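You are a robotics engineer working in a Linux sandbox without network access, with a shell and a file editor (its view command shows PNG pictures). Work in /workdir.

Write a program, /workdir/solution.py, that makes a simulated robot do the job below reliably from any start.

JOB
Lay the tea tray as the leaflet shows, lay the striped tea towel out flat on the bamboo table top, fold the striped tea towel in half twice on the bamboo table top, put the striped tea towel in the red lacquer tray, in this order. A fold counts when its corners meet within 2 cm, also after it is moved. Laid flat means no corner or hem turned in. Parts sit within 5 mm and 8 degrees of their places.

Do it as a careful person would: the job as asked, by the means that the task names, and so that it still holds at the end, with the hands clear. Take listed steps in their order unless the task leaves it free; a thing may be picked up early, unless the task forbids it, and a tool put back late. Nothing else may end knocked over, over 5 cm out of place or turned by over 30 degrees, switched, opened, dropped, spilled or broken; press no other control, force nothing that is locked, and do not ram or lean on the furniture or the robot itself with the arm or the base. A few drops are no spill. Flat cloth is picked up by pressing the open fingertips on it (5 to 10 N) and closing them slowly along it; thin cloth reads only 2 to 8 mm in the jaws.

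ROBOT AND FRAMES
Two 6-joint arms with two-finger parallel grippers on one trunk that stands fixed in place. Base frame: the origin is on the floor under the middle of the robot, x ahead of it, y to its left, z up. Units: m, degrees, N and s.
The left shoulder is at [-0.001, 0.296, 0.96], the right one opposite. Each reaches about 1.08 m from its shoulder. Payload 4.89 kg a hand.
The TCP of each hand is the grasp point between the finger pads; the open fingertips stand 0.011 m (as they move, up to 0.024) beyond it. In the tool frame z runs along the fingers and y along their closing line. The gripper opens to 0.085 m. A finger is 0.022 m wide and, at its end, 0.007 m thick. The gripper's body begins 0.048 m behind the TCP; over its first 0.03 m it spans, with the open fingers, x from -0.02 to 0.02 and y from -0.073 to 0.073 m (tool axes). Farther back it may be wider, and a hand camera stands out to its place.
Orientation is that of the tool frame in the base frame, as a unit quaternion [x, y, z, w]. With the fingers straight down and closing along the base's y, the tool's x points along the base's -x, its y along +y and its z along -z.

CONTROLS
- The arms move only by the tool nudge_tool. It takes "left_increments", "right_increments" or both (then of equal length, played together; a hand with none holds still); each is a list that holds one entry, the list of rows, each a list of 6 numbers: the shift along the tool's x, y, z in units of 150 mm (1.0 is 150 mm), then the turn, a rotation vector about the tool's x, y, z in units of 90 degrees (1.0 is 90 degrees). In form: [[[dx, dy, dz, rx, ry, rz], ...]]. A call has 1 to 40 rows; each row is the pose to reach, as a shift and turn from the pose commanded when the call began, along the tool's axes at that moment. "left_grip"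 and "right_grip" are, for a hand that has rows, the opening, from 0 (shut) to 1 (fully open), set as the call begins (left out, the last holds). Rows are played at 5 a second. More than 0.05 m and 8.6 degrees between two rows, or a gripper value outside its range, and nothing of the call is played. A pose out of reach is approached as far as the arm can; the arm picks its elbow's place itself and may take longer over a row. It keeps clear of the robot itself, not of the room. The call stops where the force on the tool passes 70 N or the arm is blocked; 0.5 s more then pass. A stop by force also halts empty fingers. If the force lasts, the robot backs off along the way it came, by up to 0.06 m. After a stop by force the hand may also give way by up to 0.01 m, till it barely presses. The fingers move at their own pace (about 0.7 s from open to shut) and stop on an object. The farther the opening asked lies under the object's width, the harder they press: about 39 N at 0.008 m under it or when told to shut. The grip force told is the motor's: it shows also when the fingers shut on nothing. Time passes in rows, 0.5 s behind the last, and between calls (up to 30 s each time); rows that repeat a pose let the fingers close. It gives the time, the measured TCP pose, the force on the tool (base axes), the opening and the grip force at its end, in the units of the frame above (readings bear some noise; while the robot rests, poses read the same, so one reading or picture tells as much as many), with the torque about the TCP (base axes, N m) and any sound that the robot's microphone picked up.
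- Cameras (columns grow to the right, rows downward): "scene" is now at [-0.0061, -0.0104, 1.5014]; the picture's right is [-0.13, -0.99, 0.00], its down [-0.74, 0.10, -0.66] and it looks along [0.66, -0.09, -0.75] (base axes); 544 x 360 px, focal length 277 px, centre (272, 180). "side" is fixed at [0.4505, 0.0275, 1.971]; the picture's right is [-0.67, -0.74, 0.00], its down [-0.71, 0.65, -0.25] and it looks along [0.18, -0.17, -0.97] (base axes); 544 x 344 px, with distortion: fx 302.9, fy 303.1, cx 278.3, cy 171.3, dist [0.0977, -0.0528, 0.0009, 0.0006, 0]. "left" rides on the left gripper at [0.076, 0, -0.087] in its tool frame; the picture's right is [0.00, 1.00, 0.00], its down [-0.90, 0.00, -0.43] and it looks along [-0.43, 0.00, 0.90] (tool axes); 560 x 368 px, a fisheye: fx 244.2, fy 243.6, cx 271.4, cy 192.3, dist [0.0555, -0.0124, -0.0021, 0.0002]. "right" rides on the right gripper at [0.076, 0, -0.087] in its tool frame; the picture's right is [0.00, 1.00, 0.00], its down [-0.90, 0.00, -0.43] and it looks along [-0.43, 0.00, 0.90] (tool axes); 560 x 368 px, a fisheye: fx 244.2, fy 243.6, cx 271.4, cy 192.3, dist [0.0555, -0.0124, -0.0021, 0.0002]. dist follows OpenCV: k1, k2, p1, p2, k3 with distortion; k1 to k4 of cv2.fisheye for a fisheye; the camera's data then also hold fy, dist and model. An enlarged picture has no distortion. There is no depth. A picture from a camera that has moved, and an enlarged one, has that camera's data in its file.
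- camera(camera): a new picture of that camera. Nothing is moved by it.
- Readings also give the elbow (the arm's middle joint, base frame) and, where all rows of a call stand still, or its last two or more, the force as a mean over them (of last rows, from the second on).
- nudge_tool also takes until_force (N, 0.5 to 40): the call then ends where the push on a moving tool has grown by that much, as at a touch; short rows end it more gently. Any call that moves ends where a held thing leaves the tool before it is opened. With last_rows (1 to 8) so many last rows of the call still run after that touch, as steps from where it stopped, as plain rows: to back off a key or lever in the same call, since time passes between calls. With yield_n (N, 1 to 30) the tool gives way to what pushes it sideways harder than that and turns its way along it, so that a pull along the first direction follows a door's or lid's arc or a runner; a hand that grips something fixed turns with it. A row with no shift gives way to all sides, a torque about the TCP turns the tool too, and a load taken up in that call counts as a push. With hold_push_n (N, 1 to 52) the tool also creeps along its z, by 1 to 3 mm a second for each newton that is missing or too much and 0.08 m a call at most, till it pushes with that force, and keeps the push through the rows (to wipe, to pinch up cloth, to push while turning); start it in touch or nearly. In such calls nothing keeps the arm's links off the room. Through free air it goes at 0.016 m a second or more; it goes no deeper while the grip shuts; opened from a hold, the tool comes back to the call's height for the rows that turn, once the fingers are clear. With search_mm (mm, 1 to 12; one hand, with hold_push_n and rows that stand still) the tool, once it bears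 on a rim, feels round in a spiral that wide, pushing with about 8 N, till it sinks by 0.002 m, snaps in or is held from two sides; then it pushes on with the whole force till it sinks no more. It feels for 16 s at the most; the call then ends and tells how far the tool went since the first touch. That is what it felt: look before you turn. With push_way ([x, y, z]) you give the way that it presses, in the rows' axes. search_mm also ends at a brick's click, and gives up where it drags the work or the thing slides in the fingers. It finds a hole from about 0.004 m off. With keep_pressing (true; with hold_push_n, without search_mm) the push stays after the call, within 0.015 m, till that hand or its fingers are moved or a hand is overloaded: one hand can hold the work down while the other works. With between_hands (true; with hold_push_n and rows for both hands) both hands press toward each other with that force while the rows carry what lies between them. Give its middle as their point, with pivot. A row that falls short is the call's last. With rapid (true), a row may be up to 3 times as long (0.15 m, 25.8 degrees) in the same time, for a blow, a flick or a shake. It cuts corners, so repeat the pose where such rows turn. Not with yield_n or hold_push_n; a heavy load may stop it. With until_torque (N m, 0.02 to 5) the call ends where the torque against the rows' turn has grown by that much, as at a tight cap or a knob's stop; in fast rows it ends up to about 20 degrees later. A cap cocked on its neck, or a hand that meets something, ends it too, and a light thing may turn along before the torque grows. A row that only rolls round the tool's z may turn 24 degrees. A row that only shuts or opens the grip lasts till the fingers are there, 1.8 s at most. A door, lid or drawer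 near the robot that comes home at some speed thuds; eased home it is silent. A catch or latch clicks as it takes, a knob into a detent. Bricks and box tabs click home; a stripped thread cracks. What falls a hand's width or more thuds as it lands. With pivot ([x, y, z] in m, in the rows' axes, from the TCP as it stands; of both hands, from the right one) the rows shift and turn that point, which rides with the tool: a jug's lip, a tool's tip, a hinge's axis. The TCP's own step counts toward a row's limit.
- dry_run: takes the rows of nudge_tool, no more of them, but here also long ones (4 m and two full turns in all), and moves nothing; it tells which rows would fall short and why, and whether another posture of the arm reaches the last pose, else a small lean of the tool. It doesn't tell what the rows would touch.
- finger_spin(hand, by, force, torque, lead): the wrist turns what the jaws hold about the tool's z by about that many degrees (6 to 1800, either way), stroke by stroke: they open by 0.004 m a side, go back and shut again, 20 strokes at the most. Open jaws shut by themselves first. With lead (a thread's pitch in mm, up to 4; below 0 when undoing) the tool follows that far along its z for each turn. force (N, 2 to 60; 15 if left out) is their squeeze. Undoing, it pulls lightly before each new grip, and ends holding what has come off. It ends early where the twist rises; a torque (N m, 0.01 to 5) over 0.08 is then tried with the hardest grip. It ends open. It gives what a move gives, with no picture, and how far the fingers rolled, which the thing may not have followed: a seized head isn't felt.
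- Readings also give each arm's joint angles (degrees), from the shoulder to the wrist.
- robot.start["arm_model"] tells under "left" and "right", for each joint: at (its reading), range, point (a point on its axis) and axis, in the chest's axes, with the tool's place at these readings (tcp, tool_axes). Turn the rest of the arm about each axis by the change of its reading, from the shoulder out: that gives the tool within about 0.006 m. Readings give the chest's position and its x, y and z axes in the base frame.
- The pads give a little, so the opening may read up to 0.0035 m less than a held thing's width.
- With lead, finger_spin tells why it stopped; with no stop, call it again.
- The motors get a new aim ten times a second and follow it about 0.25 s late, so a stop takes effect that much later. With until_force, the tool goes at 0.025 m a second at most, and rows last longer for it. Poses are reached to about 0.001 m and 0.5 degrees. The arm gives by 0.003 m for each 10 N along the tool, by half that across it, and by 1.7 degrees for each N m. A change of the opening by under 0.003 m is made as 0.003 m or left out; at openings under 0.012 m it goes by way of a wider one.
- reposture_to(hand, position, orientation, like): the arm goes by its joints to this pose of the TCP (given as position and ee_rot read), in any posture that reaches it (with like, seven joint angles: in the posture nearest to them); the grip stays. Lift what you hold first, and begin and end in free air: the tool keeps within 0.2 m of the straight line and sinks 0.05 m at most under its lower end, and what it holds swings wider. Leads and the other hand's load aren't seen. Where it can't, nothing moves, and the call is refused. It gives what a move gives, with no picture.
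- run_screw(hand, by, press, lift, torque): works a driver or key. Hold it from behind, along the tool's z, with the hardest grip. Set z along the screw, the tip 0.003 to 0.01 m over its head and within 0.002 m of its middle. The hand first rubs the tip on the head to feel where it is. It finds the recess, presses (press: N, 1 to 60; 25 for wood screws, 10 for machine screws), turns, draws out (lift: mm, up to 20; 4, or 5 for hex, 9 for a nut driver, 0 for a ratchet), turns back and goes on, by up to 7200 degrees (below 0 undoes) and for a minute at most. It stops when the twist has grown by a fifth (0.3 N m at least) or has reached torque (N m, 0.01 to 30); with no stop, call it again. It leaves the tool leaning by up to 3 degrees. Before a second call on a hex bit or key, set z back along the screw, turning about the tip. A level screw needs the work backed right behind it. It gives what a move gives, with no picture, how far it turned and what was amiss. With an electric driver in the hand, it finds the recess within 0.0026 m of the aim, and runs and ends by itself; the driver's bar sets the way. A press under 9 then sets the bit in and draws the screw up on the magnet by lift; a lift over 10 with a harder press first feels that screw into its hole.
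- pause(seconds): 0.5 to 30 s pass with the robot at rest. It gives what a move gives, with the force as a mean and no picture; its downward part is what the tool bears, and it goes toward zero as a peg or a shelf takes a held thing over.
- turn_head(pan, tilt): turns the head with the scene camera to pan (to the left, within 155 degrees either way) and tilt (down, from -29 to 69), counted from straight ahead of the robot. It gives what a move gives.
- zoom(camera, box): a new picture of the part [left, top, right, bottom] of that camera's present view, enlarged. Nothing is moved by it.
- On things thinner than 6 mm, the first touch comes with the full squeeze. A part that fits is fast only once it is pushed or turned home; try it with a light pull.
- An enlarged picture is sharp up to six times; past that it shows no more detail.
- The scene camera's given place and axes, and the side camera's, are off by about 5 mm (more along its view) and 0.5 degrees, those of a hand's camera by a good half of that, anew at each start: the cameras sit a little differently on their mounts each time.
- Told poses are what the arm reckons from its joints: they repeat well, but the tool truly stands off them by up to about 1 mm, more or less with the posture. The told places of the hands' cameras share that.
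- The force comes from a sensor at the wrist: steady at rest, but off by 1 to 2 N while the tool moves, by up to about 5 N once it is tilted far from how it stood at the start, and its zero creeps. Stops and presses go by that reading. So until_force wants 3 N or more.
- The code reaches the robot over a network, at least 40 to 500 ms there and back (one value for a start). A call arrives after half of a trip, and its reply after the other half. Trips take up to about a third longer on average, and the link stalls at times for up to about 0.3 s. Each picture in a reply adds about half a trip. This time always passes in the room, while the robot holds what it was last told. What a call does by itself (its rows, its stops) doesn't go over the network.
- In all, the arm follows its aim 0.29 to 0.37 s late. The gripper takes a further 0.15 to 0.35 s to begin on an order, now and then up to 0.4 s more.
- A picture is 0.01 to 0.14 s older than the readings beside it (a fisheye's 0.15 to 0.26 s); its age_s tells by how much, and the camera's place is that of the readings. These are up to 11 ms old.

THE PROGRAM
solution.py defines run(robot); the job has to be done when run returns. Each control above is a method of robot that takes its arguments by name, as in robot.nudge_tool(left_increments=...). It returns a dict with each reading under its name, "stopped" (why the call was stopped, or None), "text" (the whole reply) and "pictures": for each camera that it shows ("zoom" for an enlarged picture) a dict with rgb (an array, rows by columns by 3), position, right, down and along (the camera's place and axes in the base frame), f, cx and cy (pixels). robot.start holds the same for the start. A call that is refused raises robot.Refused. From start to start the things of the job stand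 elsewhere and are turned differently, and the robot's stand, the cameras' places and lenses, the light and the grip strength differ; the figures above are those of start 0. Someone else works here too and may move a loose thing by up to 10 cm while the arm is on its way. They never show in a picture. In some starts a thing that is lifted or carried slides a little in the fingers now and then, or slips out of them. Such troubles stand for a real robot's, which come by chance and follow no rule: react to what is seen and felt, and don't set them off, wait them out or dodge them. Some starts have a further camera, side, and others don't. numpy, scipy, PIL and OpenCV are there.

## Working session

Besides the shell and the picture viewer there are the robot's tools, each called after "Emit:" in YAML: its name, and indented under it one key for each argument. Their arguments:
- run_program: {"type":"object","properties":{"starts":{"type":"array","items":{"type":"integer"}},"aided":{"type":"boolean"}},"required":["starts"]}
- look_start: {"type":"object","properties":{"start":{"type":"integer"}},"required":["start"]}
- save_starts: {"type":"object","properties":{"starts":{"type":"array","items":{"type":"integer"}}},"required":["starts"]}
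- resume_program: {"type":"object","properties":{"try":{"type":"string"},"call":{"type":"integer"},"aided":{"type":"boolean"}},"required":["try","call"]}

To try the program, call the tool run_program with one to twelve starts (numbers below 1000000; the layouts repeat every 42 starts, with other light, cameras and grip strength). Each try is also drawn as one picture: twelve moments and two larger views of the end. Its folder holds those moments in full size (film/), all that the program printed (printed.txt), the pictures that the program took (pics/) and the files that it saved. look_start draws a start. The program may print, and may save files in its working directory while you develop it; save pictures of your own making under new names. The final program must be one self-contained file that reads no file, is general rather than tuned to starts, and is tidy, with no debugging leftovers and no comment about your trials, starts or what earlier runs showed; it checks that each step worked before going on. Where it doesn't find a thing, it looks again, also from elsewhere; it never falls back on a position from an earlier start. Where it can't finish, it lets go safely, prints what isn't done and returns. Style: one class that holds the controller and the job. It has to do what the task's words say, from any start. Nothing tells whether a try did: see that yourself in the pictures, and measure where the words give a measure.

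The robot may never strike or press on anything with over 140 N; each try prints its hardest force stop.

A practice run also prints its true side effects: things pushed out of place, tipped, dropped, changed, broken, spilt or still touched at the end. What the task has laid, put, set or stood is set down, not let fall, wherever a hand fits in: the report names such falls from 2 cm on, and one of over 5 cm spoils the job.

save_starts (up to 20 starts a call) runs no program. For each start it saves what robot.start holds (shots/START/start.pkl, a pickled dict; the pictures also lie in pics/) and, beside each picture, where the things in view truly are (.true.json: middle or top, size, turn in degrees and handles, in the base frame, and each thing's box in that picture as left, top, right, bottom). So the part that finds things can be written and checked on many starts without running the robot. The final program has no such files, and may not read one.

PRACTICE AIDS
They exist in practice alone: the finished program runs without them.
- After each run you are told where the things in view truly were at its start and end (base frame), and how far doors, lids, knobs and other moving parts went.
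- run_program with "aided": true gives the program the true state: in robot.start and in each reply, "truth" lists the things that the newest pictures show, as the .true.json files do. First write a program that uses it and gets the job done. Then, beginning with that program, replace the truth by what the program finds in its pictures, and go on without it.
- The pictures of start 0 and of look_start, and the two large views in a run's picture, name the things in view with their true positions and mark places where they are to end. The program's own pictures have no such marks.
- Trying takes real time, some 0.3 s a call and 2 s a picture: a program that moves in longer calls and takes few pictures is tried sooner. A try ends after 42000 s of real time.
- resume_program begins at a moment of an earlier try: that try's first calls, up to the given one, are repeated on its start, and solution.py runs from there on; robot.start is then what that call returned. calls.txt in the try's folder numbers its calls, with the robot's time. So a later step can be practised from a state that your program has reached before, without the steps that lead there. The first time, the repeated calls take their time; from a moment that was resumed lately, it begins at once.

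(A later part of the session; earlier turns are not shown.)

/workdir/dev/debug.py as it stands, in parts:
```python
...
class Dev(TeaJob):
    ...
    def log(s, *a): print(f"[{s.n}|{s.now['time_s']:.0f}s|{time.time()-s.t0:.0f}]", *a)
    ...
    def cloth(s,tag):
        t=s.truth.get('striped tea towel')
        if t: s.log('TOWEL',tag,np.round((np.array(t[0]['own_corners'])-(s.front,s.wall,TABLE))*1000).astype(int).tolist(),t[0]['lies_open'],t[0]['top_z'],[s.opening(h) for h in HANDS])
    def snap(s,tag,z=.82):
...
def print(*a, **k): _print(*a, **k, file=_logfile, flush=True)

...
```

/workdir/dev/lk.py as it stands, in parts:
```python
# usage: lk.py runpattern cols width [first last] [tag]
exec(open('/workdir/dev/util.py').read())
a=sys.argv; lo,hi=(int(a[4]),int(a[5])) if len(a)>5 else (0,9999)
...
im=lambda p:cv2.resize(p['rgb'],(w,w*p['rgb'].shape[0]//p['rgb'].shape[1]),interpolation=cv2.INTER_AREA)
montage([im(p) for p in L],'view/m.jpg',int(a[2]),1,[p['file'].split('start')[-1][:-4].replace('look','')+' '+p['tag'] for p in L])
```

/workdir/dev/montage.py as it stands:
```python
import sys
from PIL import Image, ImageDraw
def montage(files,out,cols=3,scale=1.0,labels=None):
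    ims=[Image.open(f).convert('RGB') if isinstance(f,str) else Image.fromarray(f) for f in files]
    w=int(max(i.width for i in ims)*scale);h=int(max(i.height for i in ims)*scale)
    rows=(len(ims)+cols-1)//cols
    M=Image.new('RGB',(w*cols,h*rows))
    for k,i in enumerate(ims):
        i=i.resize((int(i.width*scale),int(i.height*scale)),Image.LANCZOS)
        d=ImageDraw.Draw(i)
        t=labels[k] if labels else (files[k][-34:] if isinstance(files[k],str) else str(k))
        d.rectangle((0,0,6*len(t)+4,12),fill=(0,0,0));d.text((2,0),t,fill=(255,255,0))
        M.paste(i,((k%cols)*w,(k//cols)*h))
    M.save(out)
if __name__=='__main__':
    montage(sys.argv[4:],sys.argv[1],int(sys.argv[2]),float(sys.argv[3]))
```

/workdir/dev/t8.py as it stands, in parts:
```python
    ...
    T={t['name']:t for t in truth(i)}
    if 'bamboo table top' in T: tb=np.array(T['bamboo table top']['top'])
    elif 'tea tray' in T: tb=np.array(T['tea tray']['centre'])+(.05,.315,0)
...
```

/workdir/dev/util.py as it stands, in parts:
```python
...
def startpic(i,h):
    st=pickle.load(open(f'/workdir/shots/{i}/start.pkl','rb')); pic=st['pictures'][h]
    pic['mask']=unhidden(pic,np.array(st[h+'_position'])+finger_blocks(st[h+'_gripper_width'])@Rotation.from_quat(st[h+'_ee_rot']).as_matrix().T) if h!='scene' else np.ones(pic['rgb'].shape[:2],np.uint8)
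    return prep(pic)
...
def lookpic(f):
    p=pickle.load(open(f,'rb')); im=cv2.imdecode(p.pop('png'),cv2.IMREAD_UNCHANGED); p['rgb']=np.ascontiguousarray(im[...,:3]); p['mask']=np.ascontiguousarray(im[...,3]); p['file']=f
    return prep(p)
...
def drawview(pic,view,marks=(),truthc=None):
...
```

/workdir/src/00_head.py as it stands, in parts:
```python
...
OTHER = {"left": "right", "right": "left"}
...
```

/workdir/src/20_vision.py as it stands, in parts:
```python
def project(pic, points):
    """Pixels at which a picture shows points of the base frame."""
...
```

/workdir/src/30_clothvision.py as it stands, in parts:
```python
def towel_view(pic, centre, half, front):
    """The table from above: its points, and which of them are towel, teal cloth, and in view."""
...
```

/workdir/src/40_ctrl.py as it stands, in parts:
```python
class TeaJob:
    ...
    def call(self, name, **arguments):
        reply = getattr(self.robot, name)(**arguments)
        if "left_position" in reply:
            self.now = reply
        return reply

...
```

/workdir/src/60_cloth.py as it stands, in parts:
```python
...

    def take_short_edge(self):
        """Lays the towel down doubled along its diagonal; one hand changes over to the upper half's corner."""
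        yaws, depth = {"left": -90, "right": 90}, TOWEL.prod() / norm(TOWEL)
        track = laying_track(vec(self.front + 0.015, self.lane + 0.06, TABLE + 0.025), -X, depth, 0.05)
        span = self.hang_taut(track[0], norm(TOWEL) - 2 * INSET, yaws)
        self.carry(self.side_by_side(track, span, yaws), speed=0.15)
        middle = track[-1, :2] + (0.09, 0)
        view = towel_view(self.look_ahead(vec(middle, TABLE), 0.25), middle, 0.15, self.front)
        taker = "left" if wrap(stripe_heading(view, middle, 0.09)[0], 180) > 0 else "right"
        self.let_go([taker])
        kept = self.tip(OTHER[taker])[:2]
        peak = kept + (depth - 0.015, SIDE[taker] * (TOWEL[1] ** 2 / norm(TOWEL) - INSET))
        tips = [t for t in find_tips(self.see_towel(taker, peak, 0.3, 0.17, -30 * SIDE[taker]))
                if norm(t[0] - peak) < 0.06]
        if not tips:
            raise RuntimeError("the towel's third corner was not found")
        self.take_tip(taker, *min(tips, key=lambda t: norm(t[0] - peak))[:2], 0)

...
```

```bash
cd /workdir
cat > dev/sum.py <<'P'
import glob,re,sys
for d in sorted(glob.glob('/workdir/runs/'+sys.argv[1]+'*'),key=lambda d:int(d.split('start')[1])):
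    L=open(d+'/log.txt').read().splitlines(); print('==',d.split('/')[-1],[l.split('VARIANT')[1] for l in L if 'VARIANT' in l],[l.split(']')[0] for l in L if l.startswith('[')][-1]); row=''
    for l in L:
        n=l[1:].split('|')[0]
        if ' pinch {' in l: row+=' p'+'/'.join('%.1f'%(1000*x) for x in eval(l[l.rindex('['):]))
        if 'TOWEL check' in l: row+=' open '+l.split(']]')[1].split()[0]
        if 'draw_over_edge' in l: row+=' draw'
        if 'SHEET' in l: print('  ',n,row,l.split('SHEET')[1].replace('.0,',',').replace('.0]',']')); row=''
        if 'anew' in l: row+=' !'+l.split(':')[1][:45]
    print('   END',row,L[-1][:120])
P
python3 dev/sum.py 012
```

```text
== 012_start0 [" {'press': True, 'fold': np.float64(0.06), 'hands': ['left'], 'carry': np.float64(0.08)}"] [392|1008s|6603
   104  open 0.23  False ([112, 215, 144, 186], 0.0155) area 0.225
   162  p2.5 p2.5 p3.6 p2.2 draw open 0.85  False ([350, 248, 312, 295], 0.0406) area 0.858
   175  p0.0/2.9 ! the towel is not in the fingers. open 0.2  False ([166, 137, 216, 141], 0.0176) area 0.201
   194  p6.5 ! the towel shows no corner. open 0.21  False ([78, 219, 134, 222], 0.039) area 0.216
   242  p3.6 p6.8 p2.2 ! the towel's third corner was not found. open 0.19  False ([129, 160, 156, 129], 0.0178) area 0.196
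   261  p4.7 ! the towel shows no corner. open 0.19  False ([116, 188, 157, 165], 0.0288) area 0.204
   319  p4.7 p3.2 p8.3 p2.9 draw open 0.89  False ([326, 288, 336, 290], 0.0192) area 0.912
   336  p1.1/2.9 draw open 0.85  False ([332, 298, 298, 290], 0.0204) area 0.880
   376  p4.7 p3.6 p7.2 ! the towel is not in the fingers. open 0.18  False ([202, 125, 136, 129], 0.0312) area 0.187
   END  p7.6 ! the towel shows no corner. 
== 012_start1 [" {'press': True, 'fold': np.float64(0.042), 'hands': ('left', 'right'), 'carry': np.float64(0.06)}"] [344|744s|4970
   107  open 0.24  False ([93, 234, 182, 155], 0.0273) area 0.238
   155  p4.8 p2.9 p4.1 ! the towel's third corner was not found. open 0.16  False ([146, 145, 93, 150], 0.0157) area 0.163
   174  p6.0 ! the towel shows no corner. open 0.15  False ([116, 127, 201, 102], 0.0287) area 0.156
   193  p4.3 ! the towel shows no corner. open 0.13  False ([119, 140, 145, 99], 0.0329) area 0.138
   212  p5.3 ! the towel shows no corner. open 0.2  False ([201, 123, 228, 79], 0.0243) area 0.200
   260  p6.5 p2.9 p2.4 ! the towel's third corner was not found. open 0.19  False ([120, 131, 164, 183], 0.0268) area 0.200
   298  p2.9 p3.1 p6.0 ! the towel is not in the fingers. open 0.21  False ([161, 215, 153, 98], 0.0287) area 0.209
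   317  p4.1 ! the towel shows no corner. open 0.17  False ([180, 122, 169, 125], 0.0352) area 0.178
   336  p4.8 ! the towel shows no corner. open 0.18  False ([158, 135, 191, 113], 0.0349) area 0.182
   END  ! the towel's corner is no longer there. 
== 012_start5 [" {'press': True, 'fold': np.float64(0.042), 'hands': ['left'], 'carry': np.float64(0.06)}"] [425|935s|6139
   111  open 0.24  False ([73, 166, 228, 203], 0.0326) area 0.226
   169  p3.6 p5.2 p1.6 p4.0 draw open 0.87  False ([351, 265, 353, 256], 0.0073) area 0.876
   182  p0.0/3.2 ! the towel is not in the fingers. open 0.18  False ([183, 145, 104, 169], 0.0336) area 0.187
   201  p6.8 ! the towel shows no corner. open 0.18  False ([117, 148, 161, 135], 0.0235) area 0.179
   220  p3.6 ! the towel shows no corner. open 0.2  False ([172, 166, 166, 113], 0.0347) area 0.201
   257  p2.0 p2.4 p0.0 ! the towel is not in the fingers. open 0.23  False ([219, 138, 114, 214], 0.0617) area 0.232
   315  p2.0 p4.0 p2.8 p2.4 draw open 0.83  False ([358, 302, 254, 289], 0.0092) area 0.845
   332  p5.2/2.8 draw open 0.71  False ([346, 275, 258, 232], 0.017) area 0.725
   380  p4.0 p3.6 p2.8 ! the towel's third corner was not found. open 0.24  False ([195, 123, 147, 255], 0.0333) area 0.247
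   END  p4.0 p4.0 p5.6 ! the towel's third corner was not found. 
== 012_start8 [" {'press': False, 'fold': np.float64(0.042), 'hands': ['left'], 'carry': np.float64(0.08)}"] [413|871s|5391
   96  open 0.22  False ([185, 183, 175, 102], 0.0177) area 0.225
   144  p4.0 p2.0 p3.6 ! the towel's third corner was not found. open 0.22  False ([187, 140, 239, 105], 0.0255) area 0.233
   155  ! the towel's corner is no longer there. open 0.22  False ([192, 149, 228, 85], 0.0332) area 0.224
   211  p4.0 p2.7 p3.2 p1.6 draw open 0.89  False ([347, 255, 355, 291], 0.0161) area 0.921
   226  p3.2/2.4 draw open 0.88  False ([337, 257, 347, 319], 0.0272) area 0.929
   237  ! the towel's corner is no longer there. open 0.88  False ([337, 259, 341, 306], 0.0283) area 0.905
   293  p2.7 p4.4 p3.6 p2.4 draw open 0.9  False ([343, 255, 364, 309], 0.0222) area 0.950
   349  p3.2 p3.6 p3.6 p2.4 draw open 0.87  False ([347, 252, 334, 299], 0.017) area 0.899
   405  p3.6 p2.4 p4.4 p2.4 draw open 0.88  False ([336, 255, 353, 306], 0.0207) area 0.917
   END  ! the towel's corner is no longer there. 
== 012_start13 [" {'press': False, 'fold': np.float64(0.06), 'hands': ('left', 'right'), 'carry': np.float64(0.06)}"] [372|784s|4839
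   96  open 0.22  False ([112, 218, 161, 158], 0.0214) area 0.220
   152  p4.8 p5.9 p4.4 p3.5 draw open 0.95  False ([359, 288, 333, 299], 0.0209) area 0.965
   165  p3.5/0.0 ! the towel is not in the fingers. open 0.18  False ([239, 136, 161, 93], 0.0219) area 0.189
   213  p4.4 p3.3 p7.3 ! the towel's third corner was not found. open 0.19  False ([208, 153, 154, 100], 0.0306) area 0.197
   224  ! the towel's corner is no longer there. open 0.19  False ([210, 145, 146, 115], 0.0313) area 0.197
   235  ! the towel's corner is no longer there. open 0.19  False ([208, 145, 148, 114], 0.0315) area 0.197
   291  p4.4 p2.9 p2.4 p3.3 draw open 0.83  False ([350, 239, 349, 268], 0.0165) area 0.850
   304  p4.0/0.0 ! the towel is not in the fingers. open 0.19  False ([77, 175, 195, 168], 0.0372) area 0.189
   360  p5.9 p11.7 p4.4 p2.4 draw open 0.82  False ([331, 246, 349, 268], 0.0159) area 0.837
   END  p4.8/2.9 draw 
== 012_start17 [" {'press': False, 'fold': np.float64(0.06), 'hands': ['left'], 'carry': np.float64(0.06)}"] [119|262s|518
   END  
== 012_start21 [" {'press': True, 'fold': np.float64(0.06), 'hands': ('left', 'right'), 'carry': np.float64(0.06)}"] [464|1046s|7225
   104  open 0.23  False ([113, 239, 144, 158], 0.0193) area 0.229
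   162  p2.8 p3.1 p2.8 p5.6 draw open 0.73  False ([274, 280, 269, 291], 0.0105) area 0.741
   179  p4.3/2.8 draw open 0.74  False ([273, 285, 283, 288], 0.0102) area 0.762
   198  p2.8 ! the towel shows no corner. open 0.27  False ([91, 205, 270, 168], 0.0406) area 0.272
   236  p3.7 p4.7 p4.7 ! the towel is not in the fingers. open 0.2  False ([227, 167, 95, 145], 0.0416) area 0.208
   274  p2.5 p1.9 p4.7 ! the towel is not in the fingers. open 0.16  False ([184, 130, 101, 146], 0.0185) area 0.172
   293  p7.7 ! the towel shows no corner. open 0.15  False ([161, 39, 185, 198], 0.0337) area 0.157
   351  p2.8 p2.8 p3.1 p2.8 draw open 0.72  False ([349, 294, 233, 256], 0.0174) area 0.736
   409  p2.8 p3.1 p2.5 p1.9 draw open 0.63  False ([335, 267, 222, 226], 0.0258) area 0.634
   END  p3.1 p3.1 p2.8 p3.7 draw 
== 012_start24 [" {'press': True, 'fold': np.float64(0.042), 'hands': ('left', 'right'), 'carry': np.float64(0.06)}"] [411|963s|6213
   104  open 0.24  False ([99, 223, 201, 166], 0.0222) area 0.253
   152  p2.3 p2.9 p3.2 ! the towel's third corner was not found. open 0.23  False ([228, 118, 152, 197], 0.0242) area 0.241
   189  p4.3 p3.6 p0.0 ! the towel is not in the fingers. open 0.23  False ([261, 190, 126, 160], 0.0479) area 0.234
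   247  p4.0 p4.0 p3.2 p3.6 draw open 0.92  False ([333, 290, 354, 291], 0.0127) area 0.945
   264  p4.3/10.8 draw open 0.94  False ([333, 288, 359, 295], 0.0138) area 0.959
   278  p2.0/2.9 ! the towel is not in the fingers. open 0.24  False ([221, 178, 127, 159], 0.017) area 0.244
   336  p2.9 p5.9 p4.0 p2.3 draw open 0.88  False ([364, 266, 345, 260], 0.0135) area 0.889
   351  p3.2/4.0 draw open 0.82  False ([331, 261, 327, 272], 0.0212) area 0.832
   366  p5.6/2.3 draw open 0.82  False ([322, 269, 333, 263], 0.0343) area 0.838
   END  p3.6 p2.9 p3.2 ! the towel's third corner was not found. 
```

```bash
cd /workdir && cat > dev/sv.py <<'P'
# rectified surveys: sv.py runpat minopen maxopen cols [max]
exec(open('/workdir/dev/util.py').read())
a=sys.argv; ims=[];lab=[]
for f in sorted(glob.glob(f'/workdir/runs/{a[1]}/look*.pkl')):
    p=pickle.load(open(f,'rb'))
    if p['tag']!='survey': continue
    T=p['truth']['striped tea towel'][0]
    if not float(a[2])<=T['lies_open']<=float(a[3]): continue
    p=lookpic(f); F=p['truth']['bamboo table top'][0]['top'][0]-.345
    v=towel_view(p,T['centre'],(.21,.18),F); ims.append(drawview(p,v,(),T['own_corners'])); lab.append(f.split('start')[1][:-4].replace('look','')+' %.2f'%T['lies_open'])
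montage(ims[:int(a[5]) if len(a)>5 else 99],'view/m.jpg',int(a[4]),1.1,lab)
P
python3 dev/sv.py '012*' .6 1 7
```

```text
(no output)
```

View /workdir/view/m.jpg

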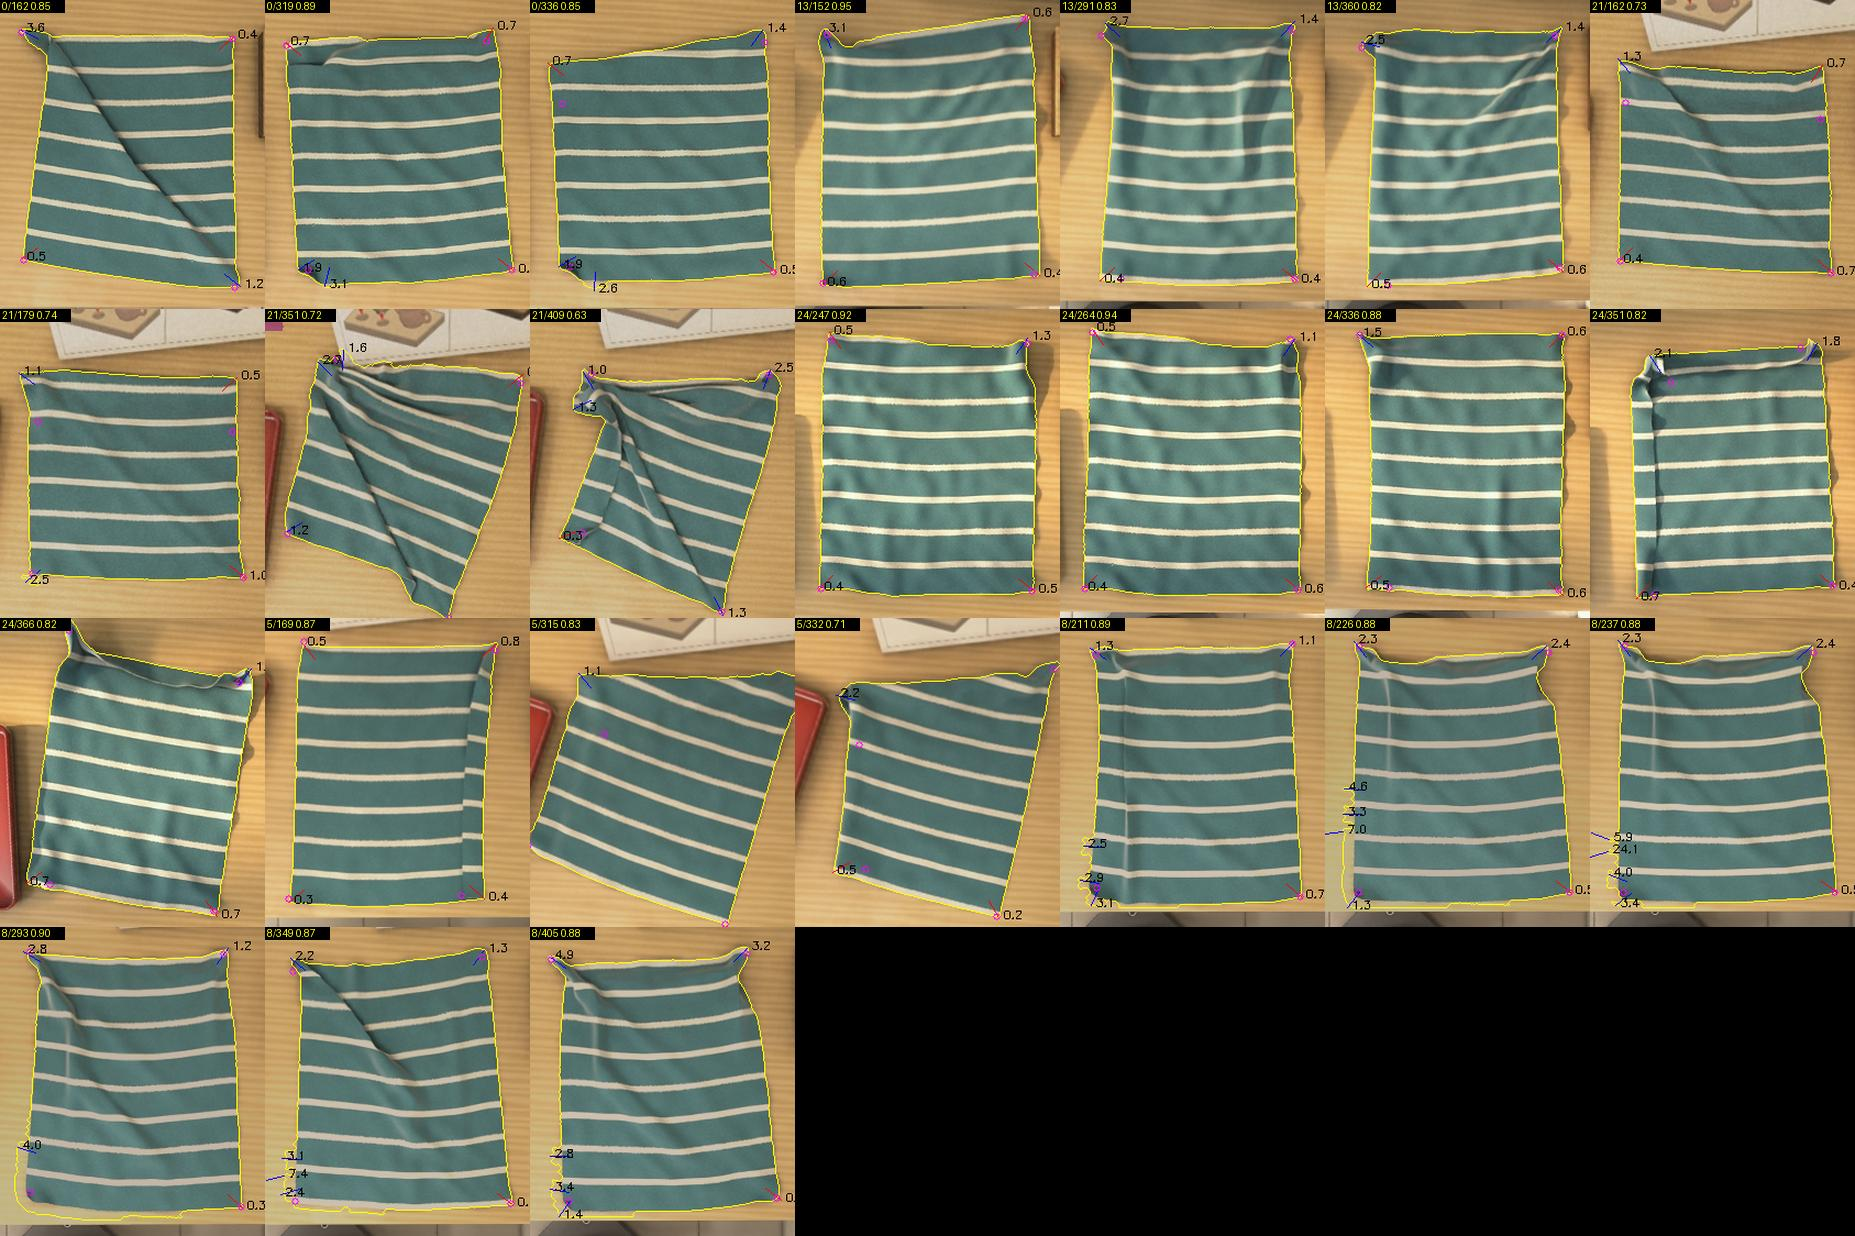

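```bash
cd /workdir && cat > dev/sv2.py <<'P'
# looks after streaks: sv2.py runpat hand cols max
exec(open('/workdir/dev/util.py').read())
a=sys.argv; ims=[];lab=[]
for f in sorted(glob.glob(f'/workdir/runs/{a[1]}/look*.pkl')):
    p=pickle.load(open(f,'rb'))
    if p['tag']!=a[2] or p['hand']!=a[3]: continue
    T=p['truth']['striped tea towel'][0]
    p=lookpic(f); tb=p['truth']['bamboo table top'][0]['top']; F=tb[0]-.345
    v=towel_view(p,(F+.14,tb[1]+float(a[6])),(.14,.2),F); ims.append(drawview(p,v,(),T['own_corners'])); lab.append(f.split('start')[1][:-4].replace('look','')+' %.1f'%(1000*p['now'][OTHER.get(a[3],'left')+'_gripper_width']))
montage(ims[:int(a[5])],'view/m.jpg',int(a[4]),1,lab)
P
python3 dev/sv2.py '012*' take_diagonal left 7 49 0; cp view/m.jpg view/m1.jpg;  python3 dev/sv2.py '012*' take_diagonal right 7 35 0.05
```

```text
(no output)
```

View /workdir/view/m1.jpg

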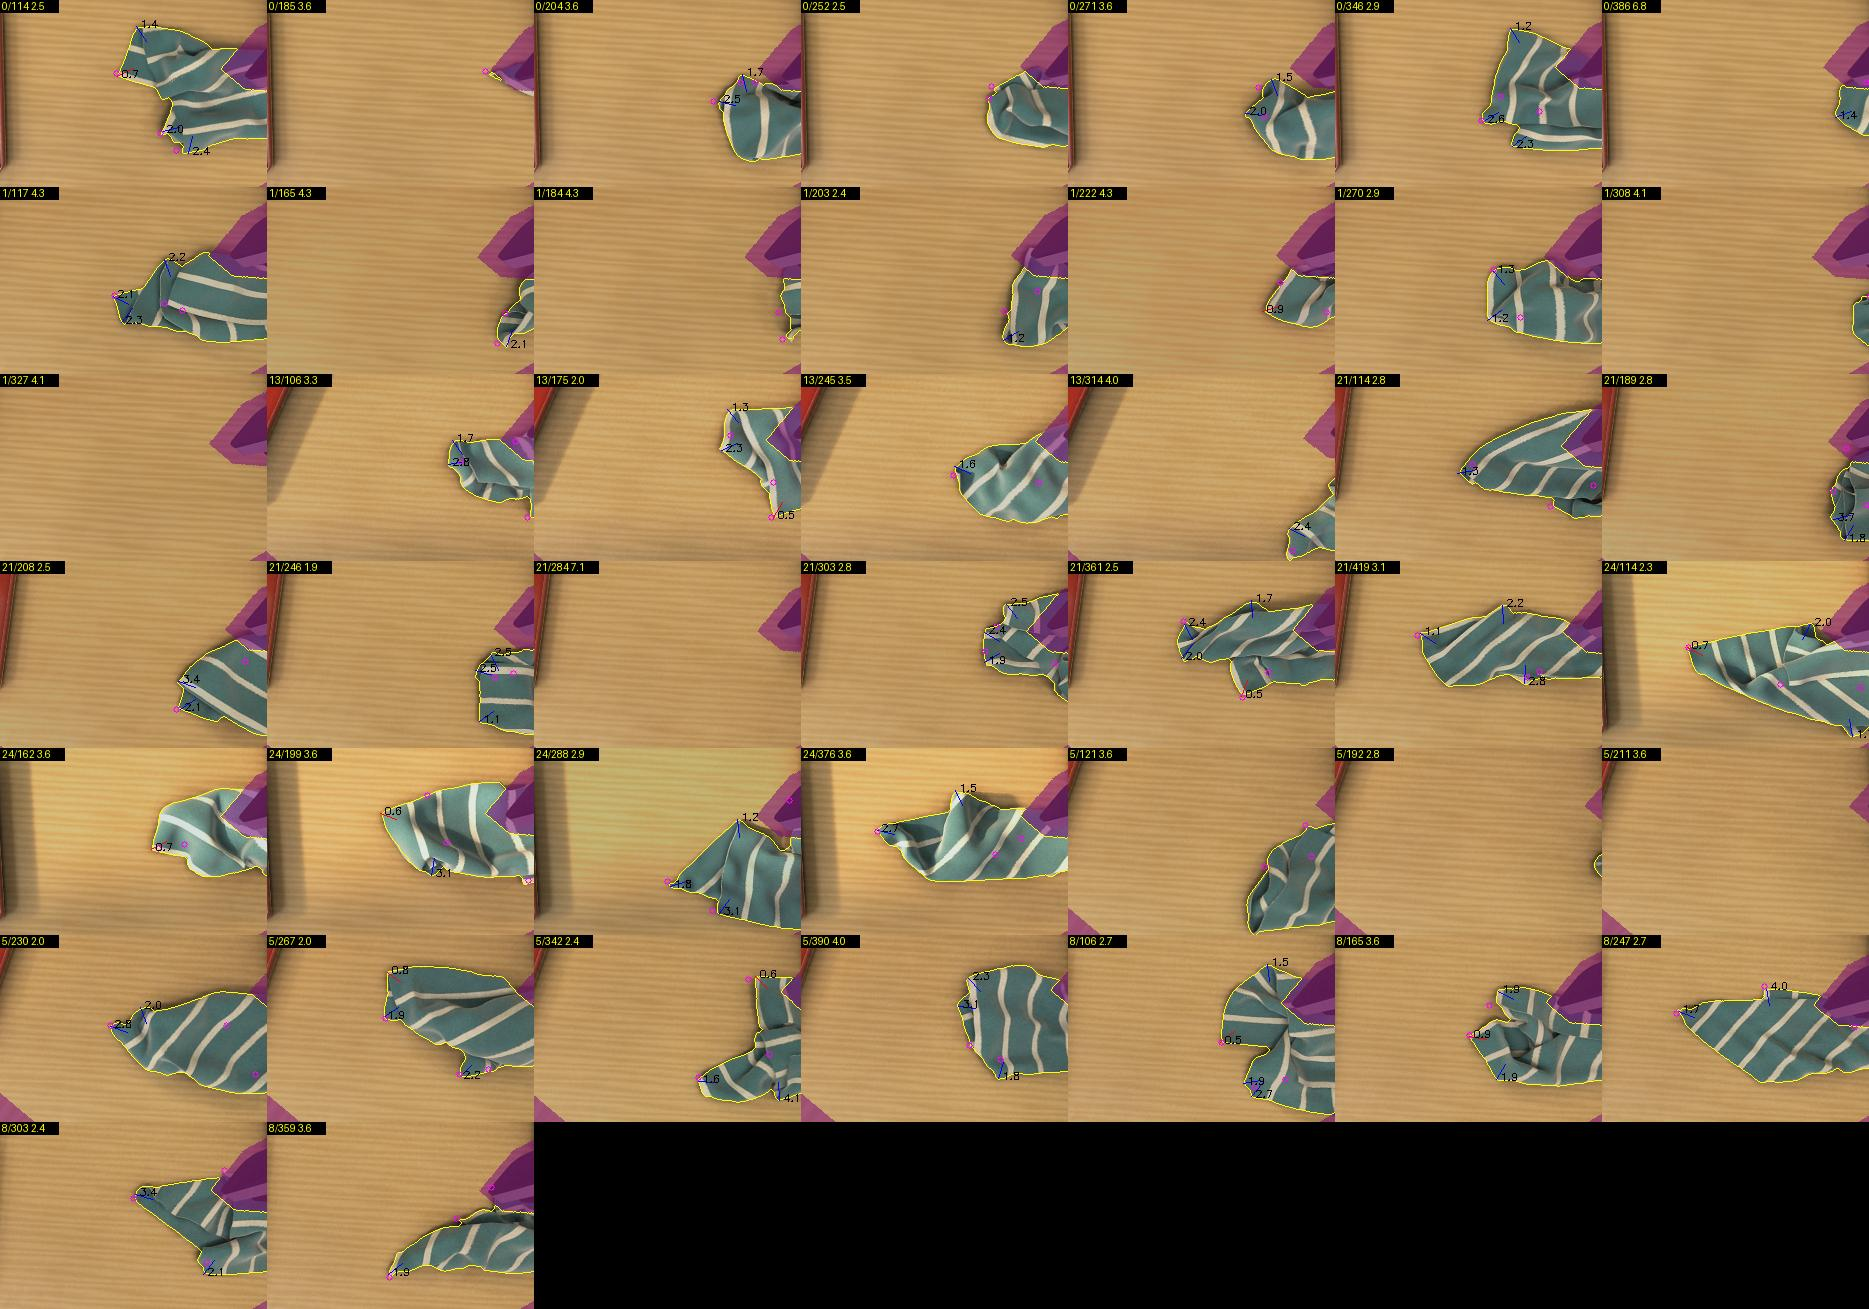

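View /workdir/view/m.jpg

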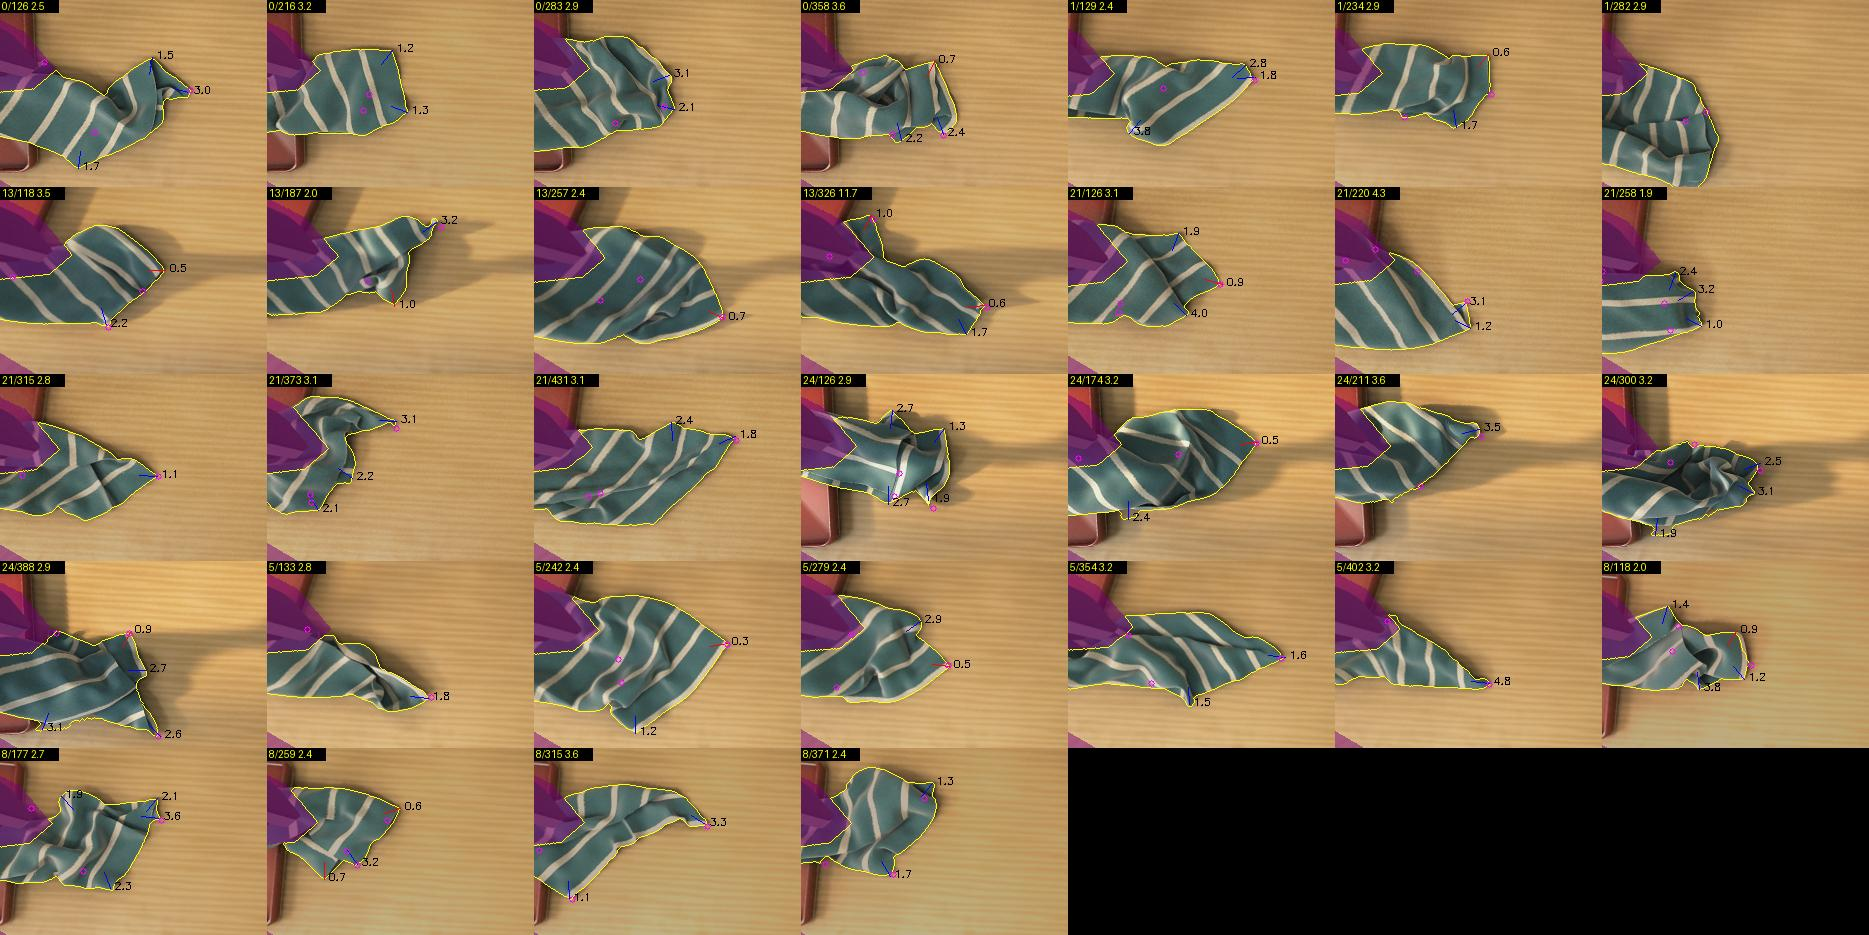

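```bash
cd /workdir
cat > dev/t11.py <<'P'
exec(open('/workdir/dev/util.py').read())
ims=[];lab=[]
for r,n,which in ((0,319,'nl'),(0,336,'nl'),(8,211,'nl'),(8,226,'nl'),(8,293,'nl'),(8,405,'nl'),(21,162,'nl'),(21,179,'nl'),(24,247,'fr'),(24,264,'fr'),(0,319,'fl'),(5,169,'fl')):
    p=lookpic(f'runs/012_start{r}/look{n}.pkl'); C=np.array(p['truth']['striped tea towel'][0]['own_corners'])
    k=np.argmax(C[:,0]*(1 if which[0]=='f' else -1)+C[:,1]*(1 if which[1]=='l' else -1))
    u=project(p,C[k]).astype(int); im=p['rgb'][max(u[1]-50,0):u[1]+50,u[0]-50:u[0]+50]
    ims.append(cv2.resize(im,(300,300),interpolation=cv2.INTER_CUBIC)); lab.append(f'{r}/{n} c{k} z{C[k,2]}')
montage(ims,'view/m.jpg',6,1,lab)
P
python3 dev/t11.py; grep -h -B1 -A1 "pinch.* \[0.0,\|pinch.*, 0.0\]$" runs/012_start{5,0,13}/log.txt | grep pinch | cut -c1-220; grep -h "hang_taut" runs/012*/log.txt | awk '{print $7,$NF}' | tr '\n' ';'
```

```text
[173|352s|1817] pinch {'left': [0.874, -0.1262, 0.7666, 22.2106, 37.032, 15.1205], 'right': [0.8871, -0.3472, 0.7649, -47.342, 0.0, -0.0]} [0.0, 0.0032]
[166|391s|1898] pinch {'left': [0.5673, -0.0258, 0.7649, -53.8186, 0.0, -0.0], 'right': [0.531, -0.2772, 0.7649, 52.206, 0.0, 0.0]} [0.0, 0.0029]
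[156|302s|1560] pinch {'left': [0.4335, -0.0848, 0.7649, -47.684, 0.0, -0.0], 'right': [0.4457, -0.3394, 0.7649, 47.8838, 0.0, 0.0]} [0.0035, 0.0]
[295|612s|3784] pinch {'left': [0.432, -0.0868, 0.7649, -48.288, 0.0, -0.0], 'right': [0.4309, -0.3137, 0.7649, 48.7413, 0.0, 0.0]} [0.004, 0.0]
{'left': 0.4201;{'left': 0.2252;{'left': 0.3394;{'left': 0.3484;{'left': 0.2199;{'left': 0.2521;{'left': 0.4164;{'left': 0.3674;{'left': 0.3782;{'left': 0.2437;{'left': 0.3548;{'left': 0.4201;{'left': 0.2068;{'left': 0.4026;{'left': 0.2259;{'left': 0.1833;{'left': 0.3756;{'left': 0.2312;{'left': 0.2435;{'left': 0.3676;{'left': 0.2519;{'left': 0.3502;{'left': 0.23;{'left': 0.4208;{'left': 0.215;{'left': 0.3538;{'left': 0.3716;{'left': 0.2154;{'left': 0.2253;{'left': 0.3575;{'left': 0.227;{'left': 0.1835;{'left': 0.2114;{'left': 0.4203;{'left': 0.3885;{'left': 0.2446;{'left': 0.3719;{'left': 0.2464;{'left': 0.2518;{'left': 0.4213;{'left': 0.3397;{'left': 0.3777;{'left': 0.4095;{'left': 0.2169;{'left': 0.2249;{'left': 0.3341;{'left': 0.222;{'left': 0.4199;{'left': 0.2234;{'left': 0.3677;{'left': 0.2255;
```

View /workdir/view/m.jpg

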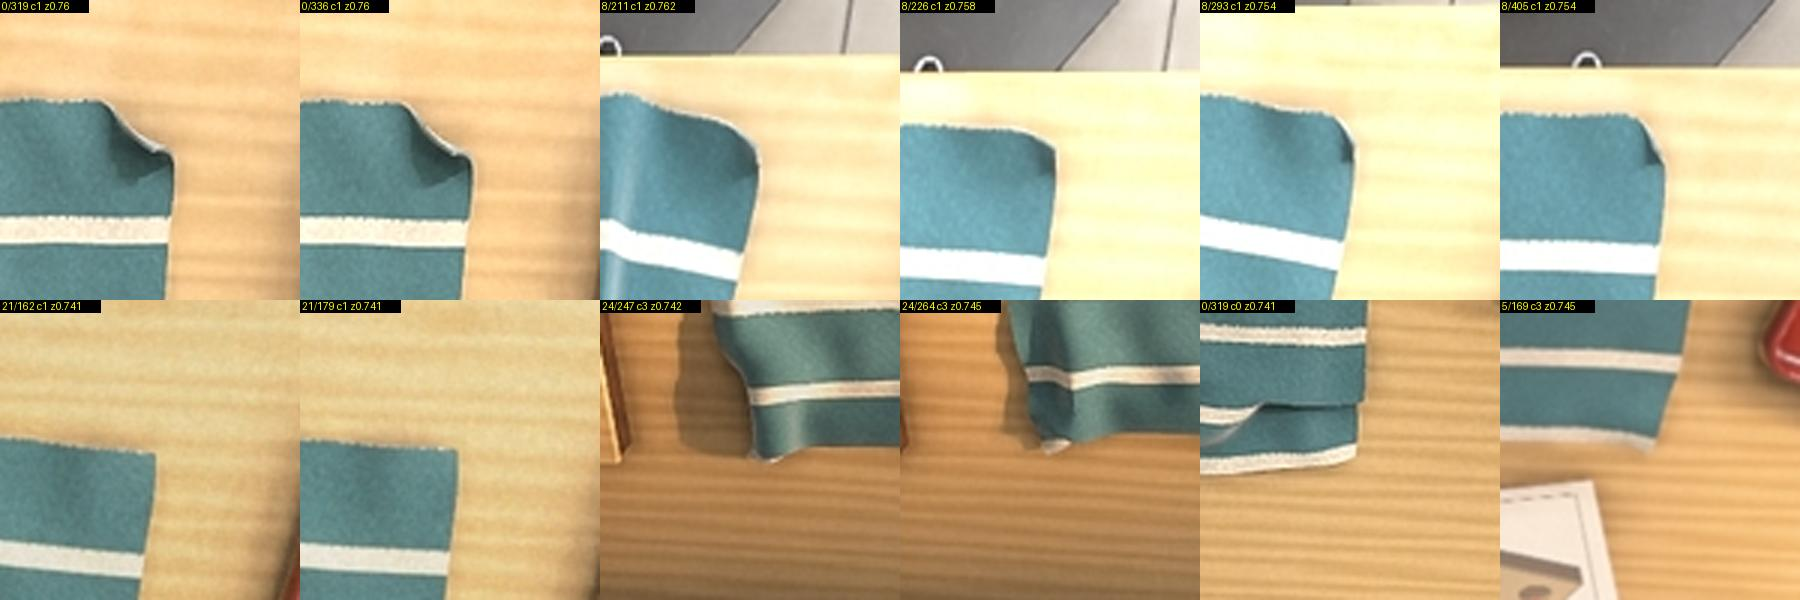

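```bash
cd /workdir
cat > dev/t12.py <<'P'
exec(open('/workdir/dev/util.py').read())
ims=[];lab=[]
for f in sorted(glob.glob(f'/workdir/runs/012*/look*.pkl')):
    p=pickle.load(open(f,'rb'))
    if p['tag']!='take_short_edge' or p['hand']!='scene': continue
    T=p['truth']['striped tea towel'][0]
    p=lookpic(f); tb=p['truth']['bamboo table top'][0]['top']; F=tb[0]-.345
    v=towel_view(p,(F+.13,tb[1]+.04),(.16,.26),F); ims.append(drawview(p,v,(),T['own_corners'])); lab.append(f.split('start')[1][:-4].replace('look','')+' %.2f'%(p['now']['left_position'][1]-p['now']['right_position'][1]))
montage(ims,'view/m.jpg',5,1,lab)
P
python3 dev/t12.py; for r in 0 13; do grep -h "TOWEL check" runs/012_start$r/log.txt | sed -n '2p;7p' | cut -c1-130; done; grep -h -B3 "not in the fingers" runs/012_start{1,21}/log.txt | cut -c1-200
```

```text
[162|374s|1791] TOWEL check0 [[376, 588, 7], [65, 586, 1], [28, 297, 1], [366, 300, 3]] 0.85 0.758 [0.0464, 0.0853]
[319|797s|5027] TOWEL check0 [[361, 613, 1], [55, 583, 20], [54, 306, 1], [367, 340, 1]] 0.89 0.761 [0.0464, 0.0853]
[152|288s|1464] TOWEL check0 [[388, 303, 7], [40, 290, 12], [27, 578, 14], [367, 572, 17]] 0.95 0.767 [0.0425, 0.0851]
[291|598s|3704] TOWEL check0 [[26, 549, 5], [358, 576, 1], [365, 316, 14], [27, 311, 12]] 0.83 0.767 [0.0416, 0.0851]
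[289|617s|4190] STOP stopped in row 13 (left hand): the held thing left the tool; the commanded pose is now the measured one
[289|617s|4190] SHORT left [0.7262, 0.1199, 1.0225, -90.0, 0.0, 0.0] [0.7235, 0.1218, 1.0195, -89.5951, -0.4052, 0.0796] time_s: 617.1 | left_position: [0.7235, 0.1218, 1.0195] | left_ee_rot: [0.705, 
[289|617s|4190] SHORT right [0.7262, -0.2276, 1.0225, 90.0, 0.0, 0.0] [0.7215, -0.2233, 1.0138, 88.2172, -0.4064, -0.0747] time_s: 617.1 | left_position: [0.7235, 0.1218, 1.0195] | left_ee_rot: [0.705
Spreading the towel anew: the towel is not in the fingers.
--
[226|491s|2989] take_tip ['right', [0.407, -0.1737], [0.4808, 0.8769], 70] -> None
[226|491s|2989] take_diagonal [{'points': 'arr(415, 415, 3)', 'towel': 'arr(415, 415)', 'teal': 'arr(415, 415)', 'seen': 'arr(415, 415)'}, 3] -> None
[227|494s|3026] STOP stopped in row 13 (left hand): the held thing left the tool; the commanded pose is now the measured one
Spreading the towel anew: the towel is not in the fingers.
--
[265|587s|3858] STOP stopped in row 12 (left hand): the held thing left the tool; the commanded pose is now the measured one
[265|587s|3858] SHORT left [0.6282, -0.0054, 1.0225, -90.0, 0.0, 0.0] [0.6245, -0.0032, 1.0198, -89.5951, -0.4052, 0.0796] time_s: 586.8 | left_position: [0.6245, -0.0032, 1.0198] | left_ee_rot: [0.70
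[265|587s|3858] SHORT right [0.6282, -0.3529, 1.0225, 90.0, 0.0, 0.0] [0.6216, -0.3458, 1.018, 89.1092, -0.0829, -0.2423] time_s: 586.8 | left_position: [0.6245, -0.0032, 1.0198] | left_ee_rot: [0.705
Spreading the towel anew: the towel is not in the fingers.
```

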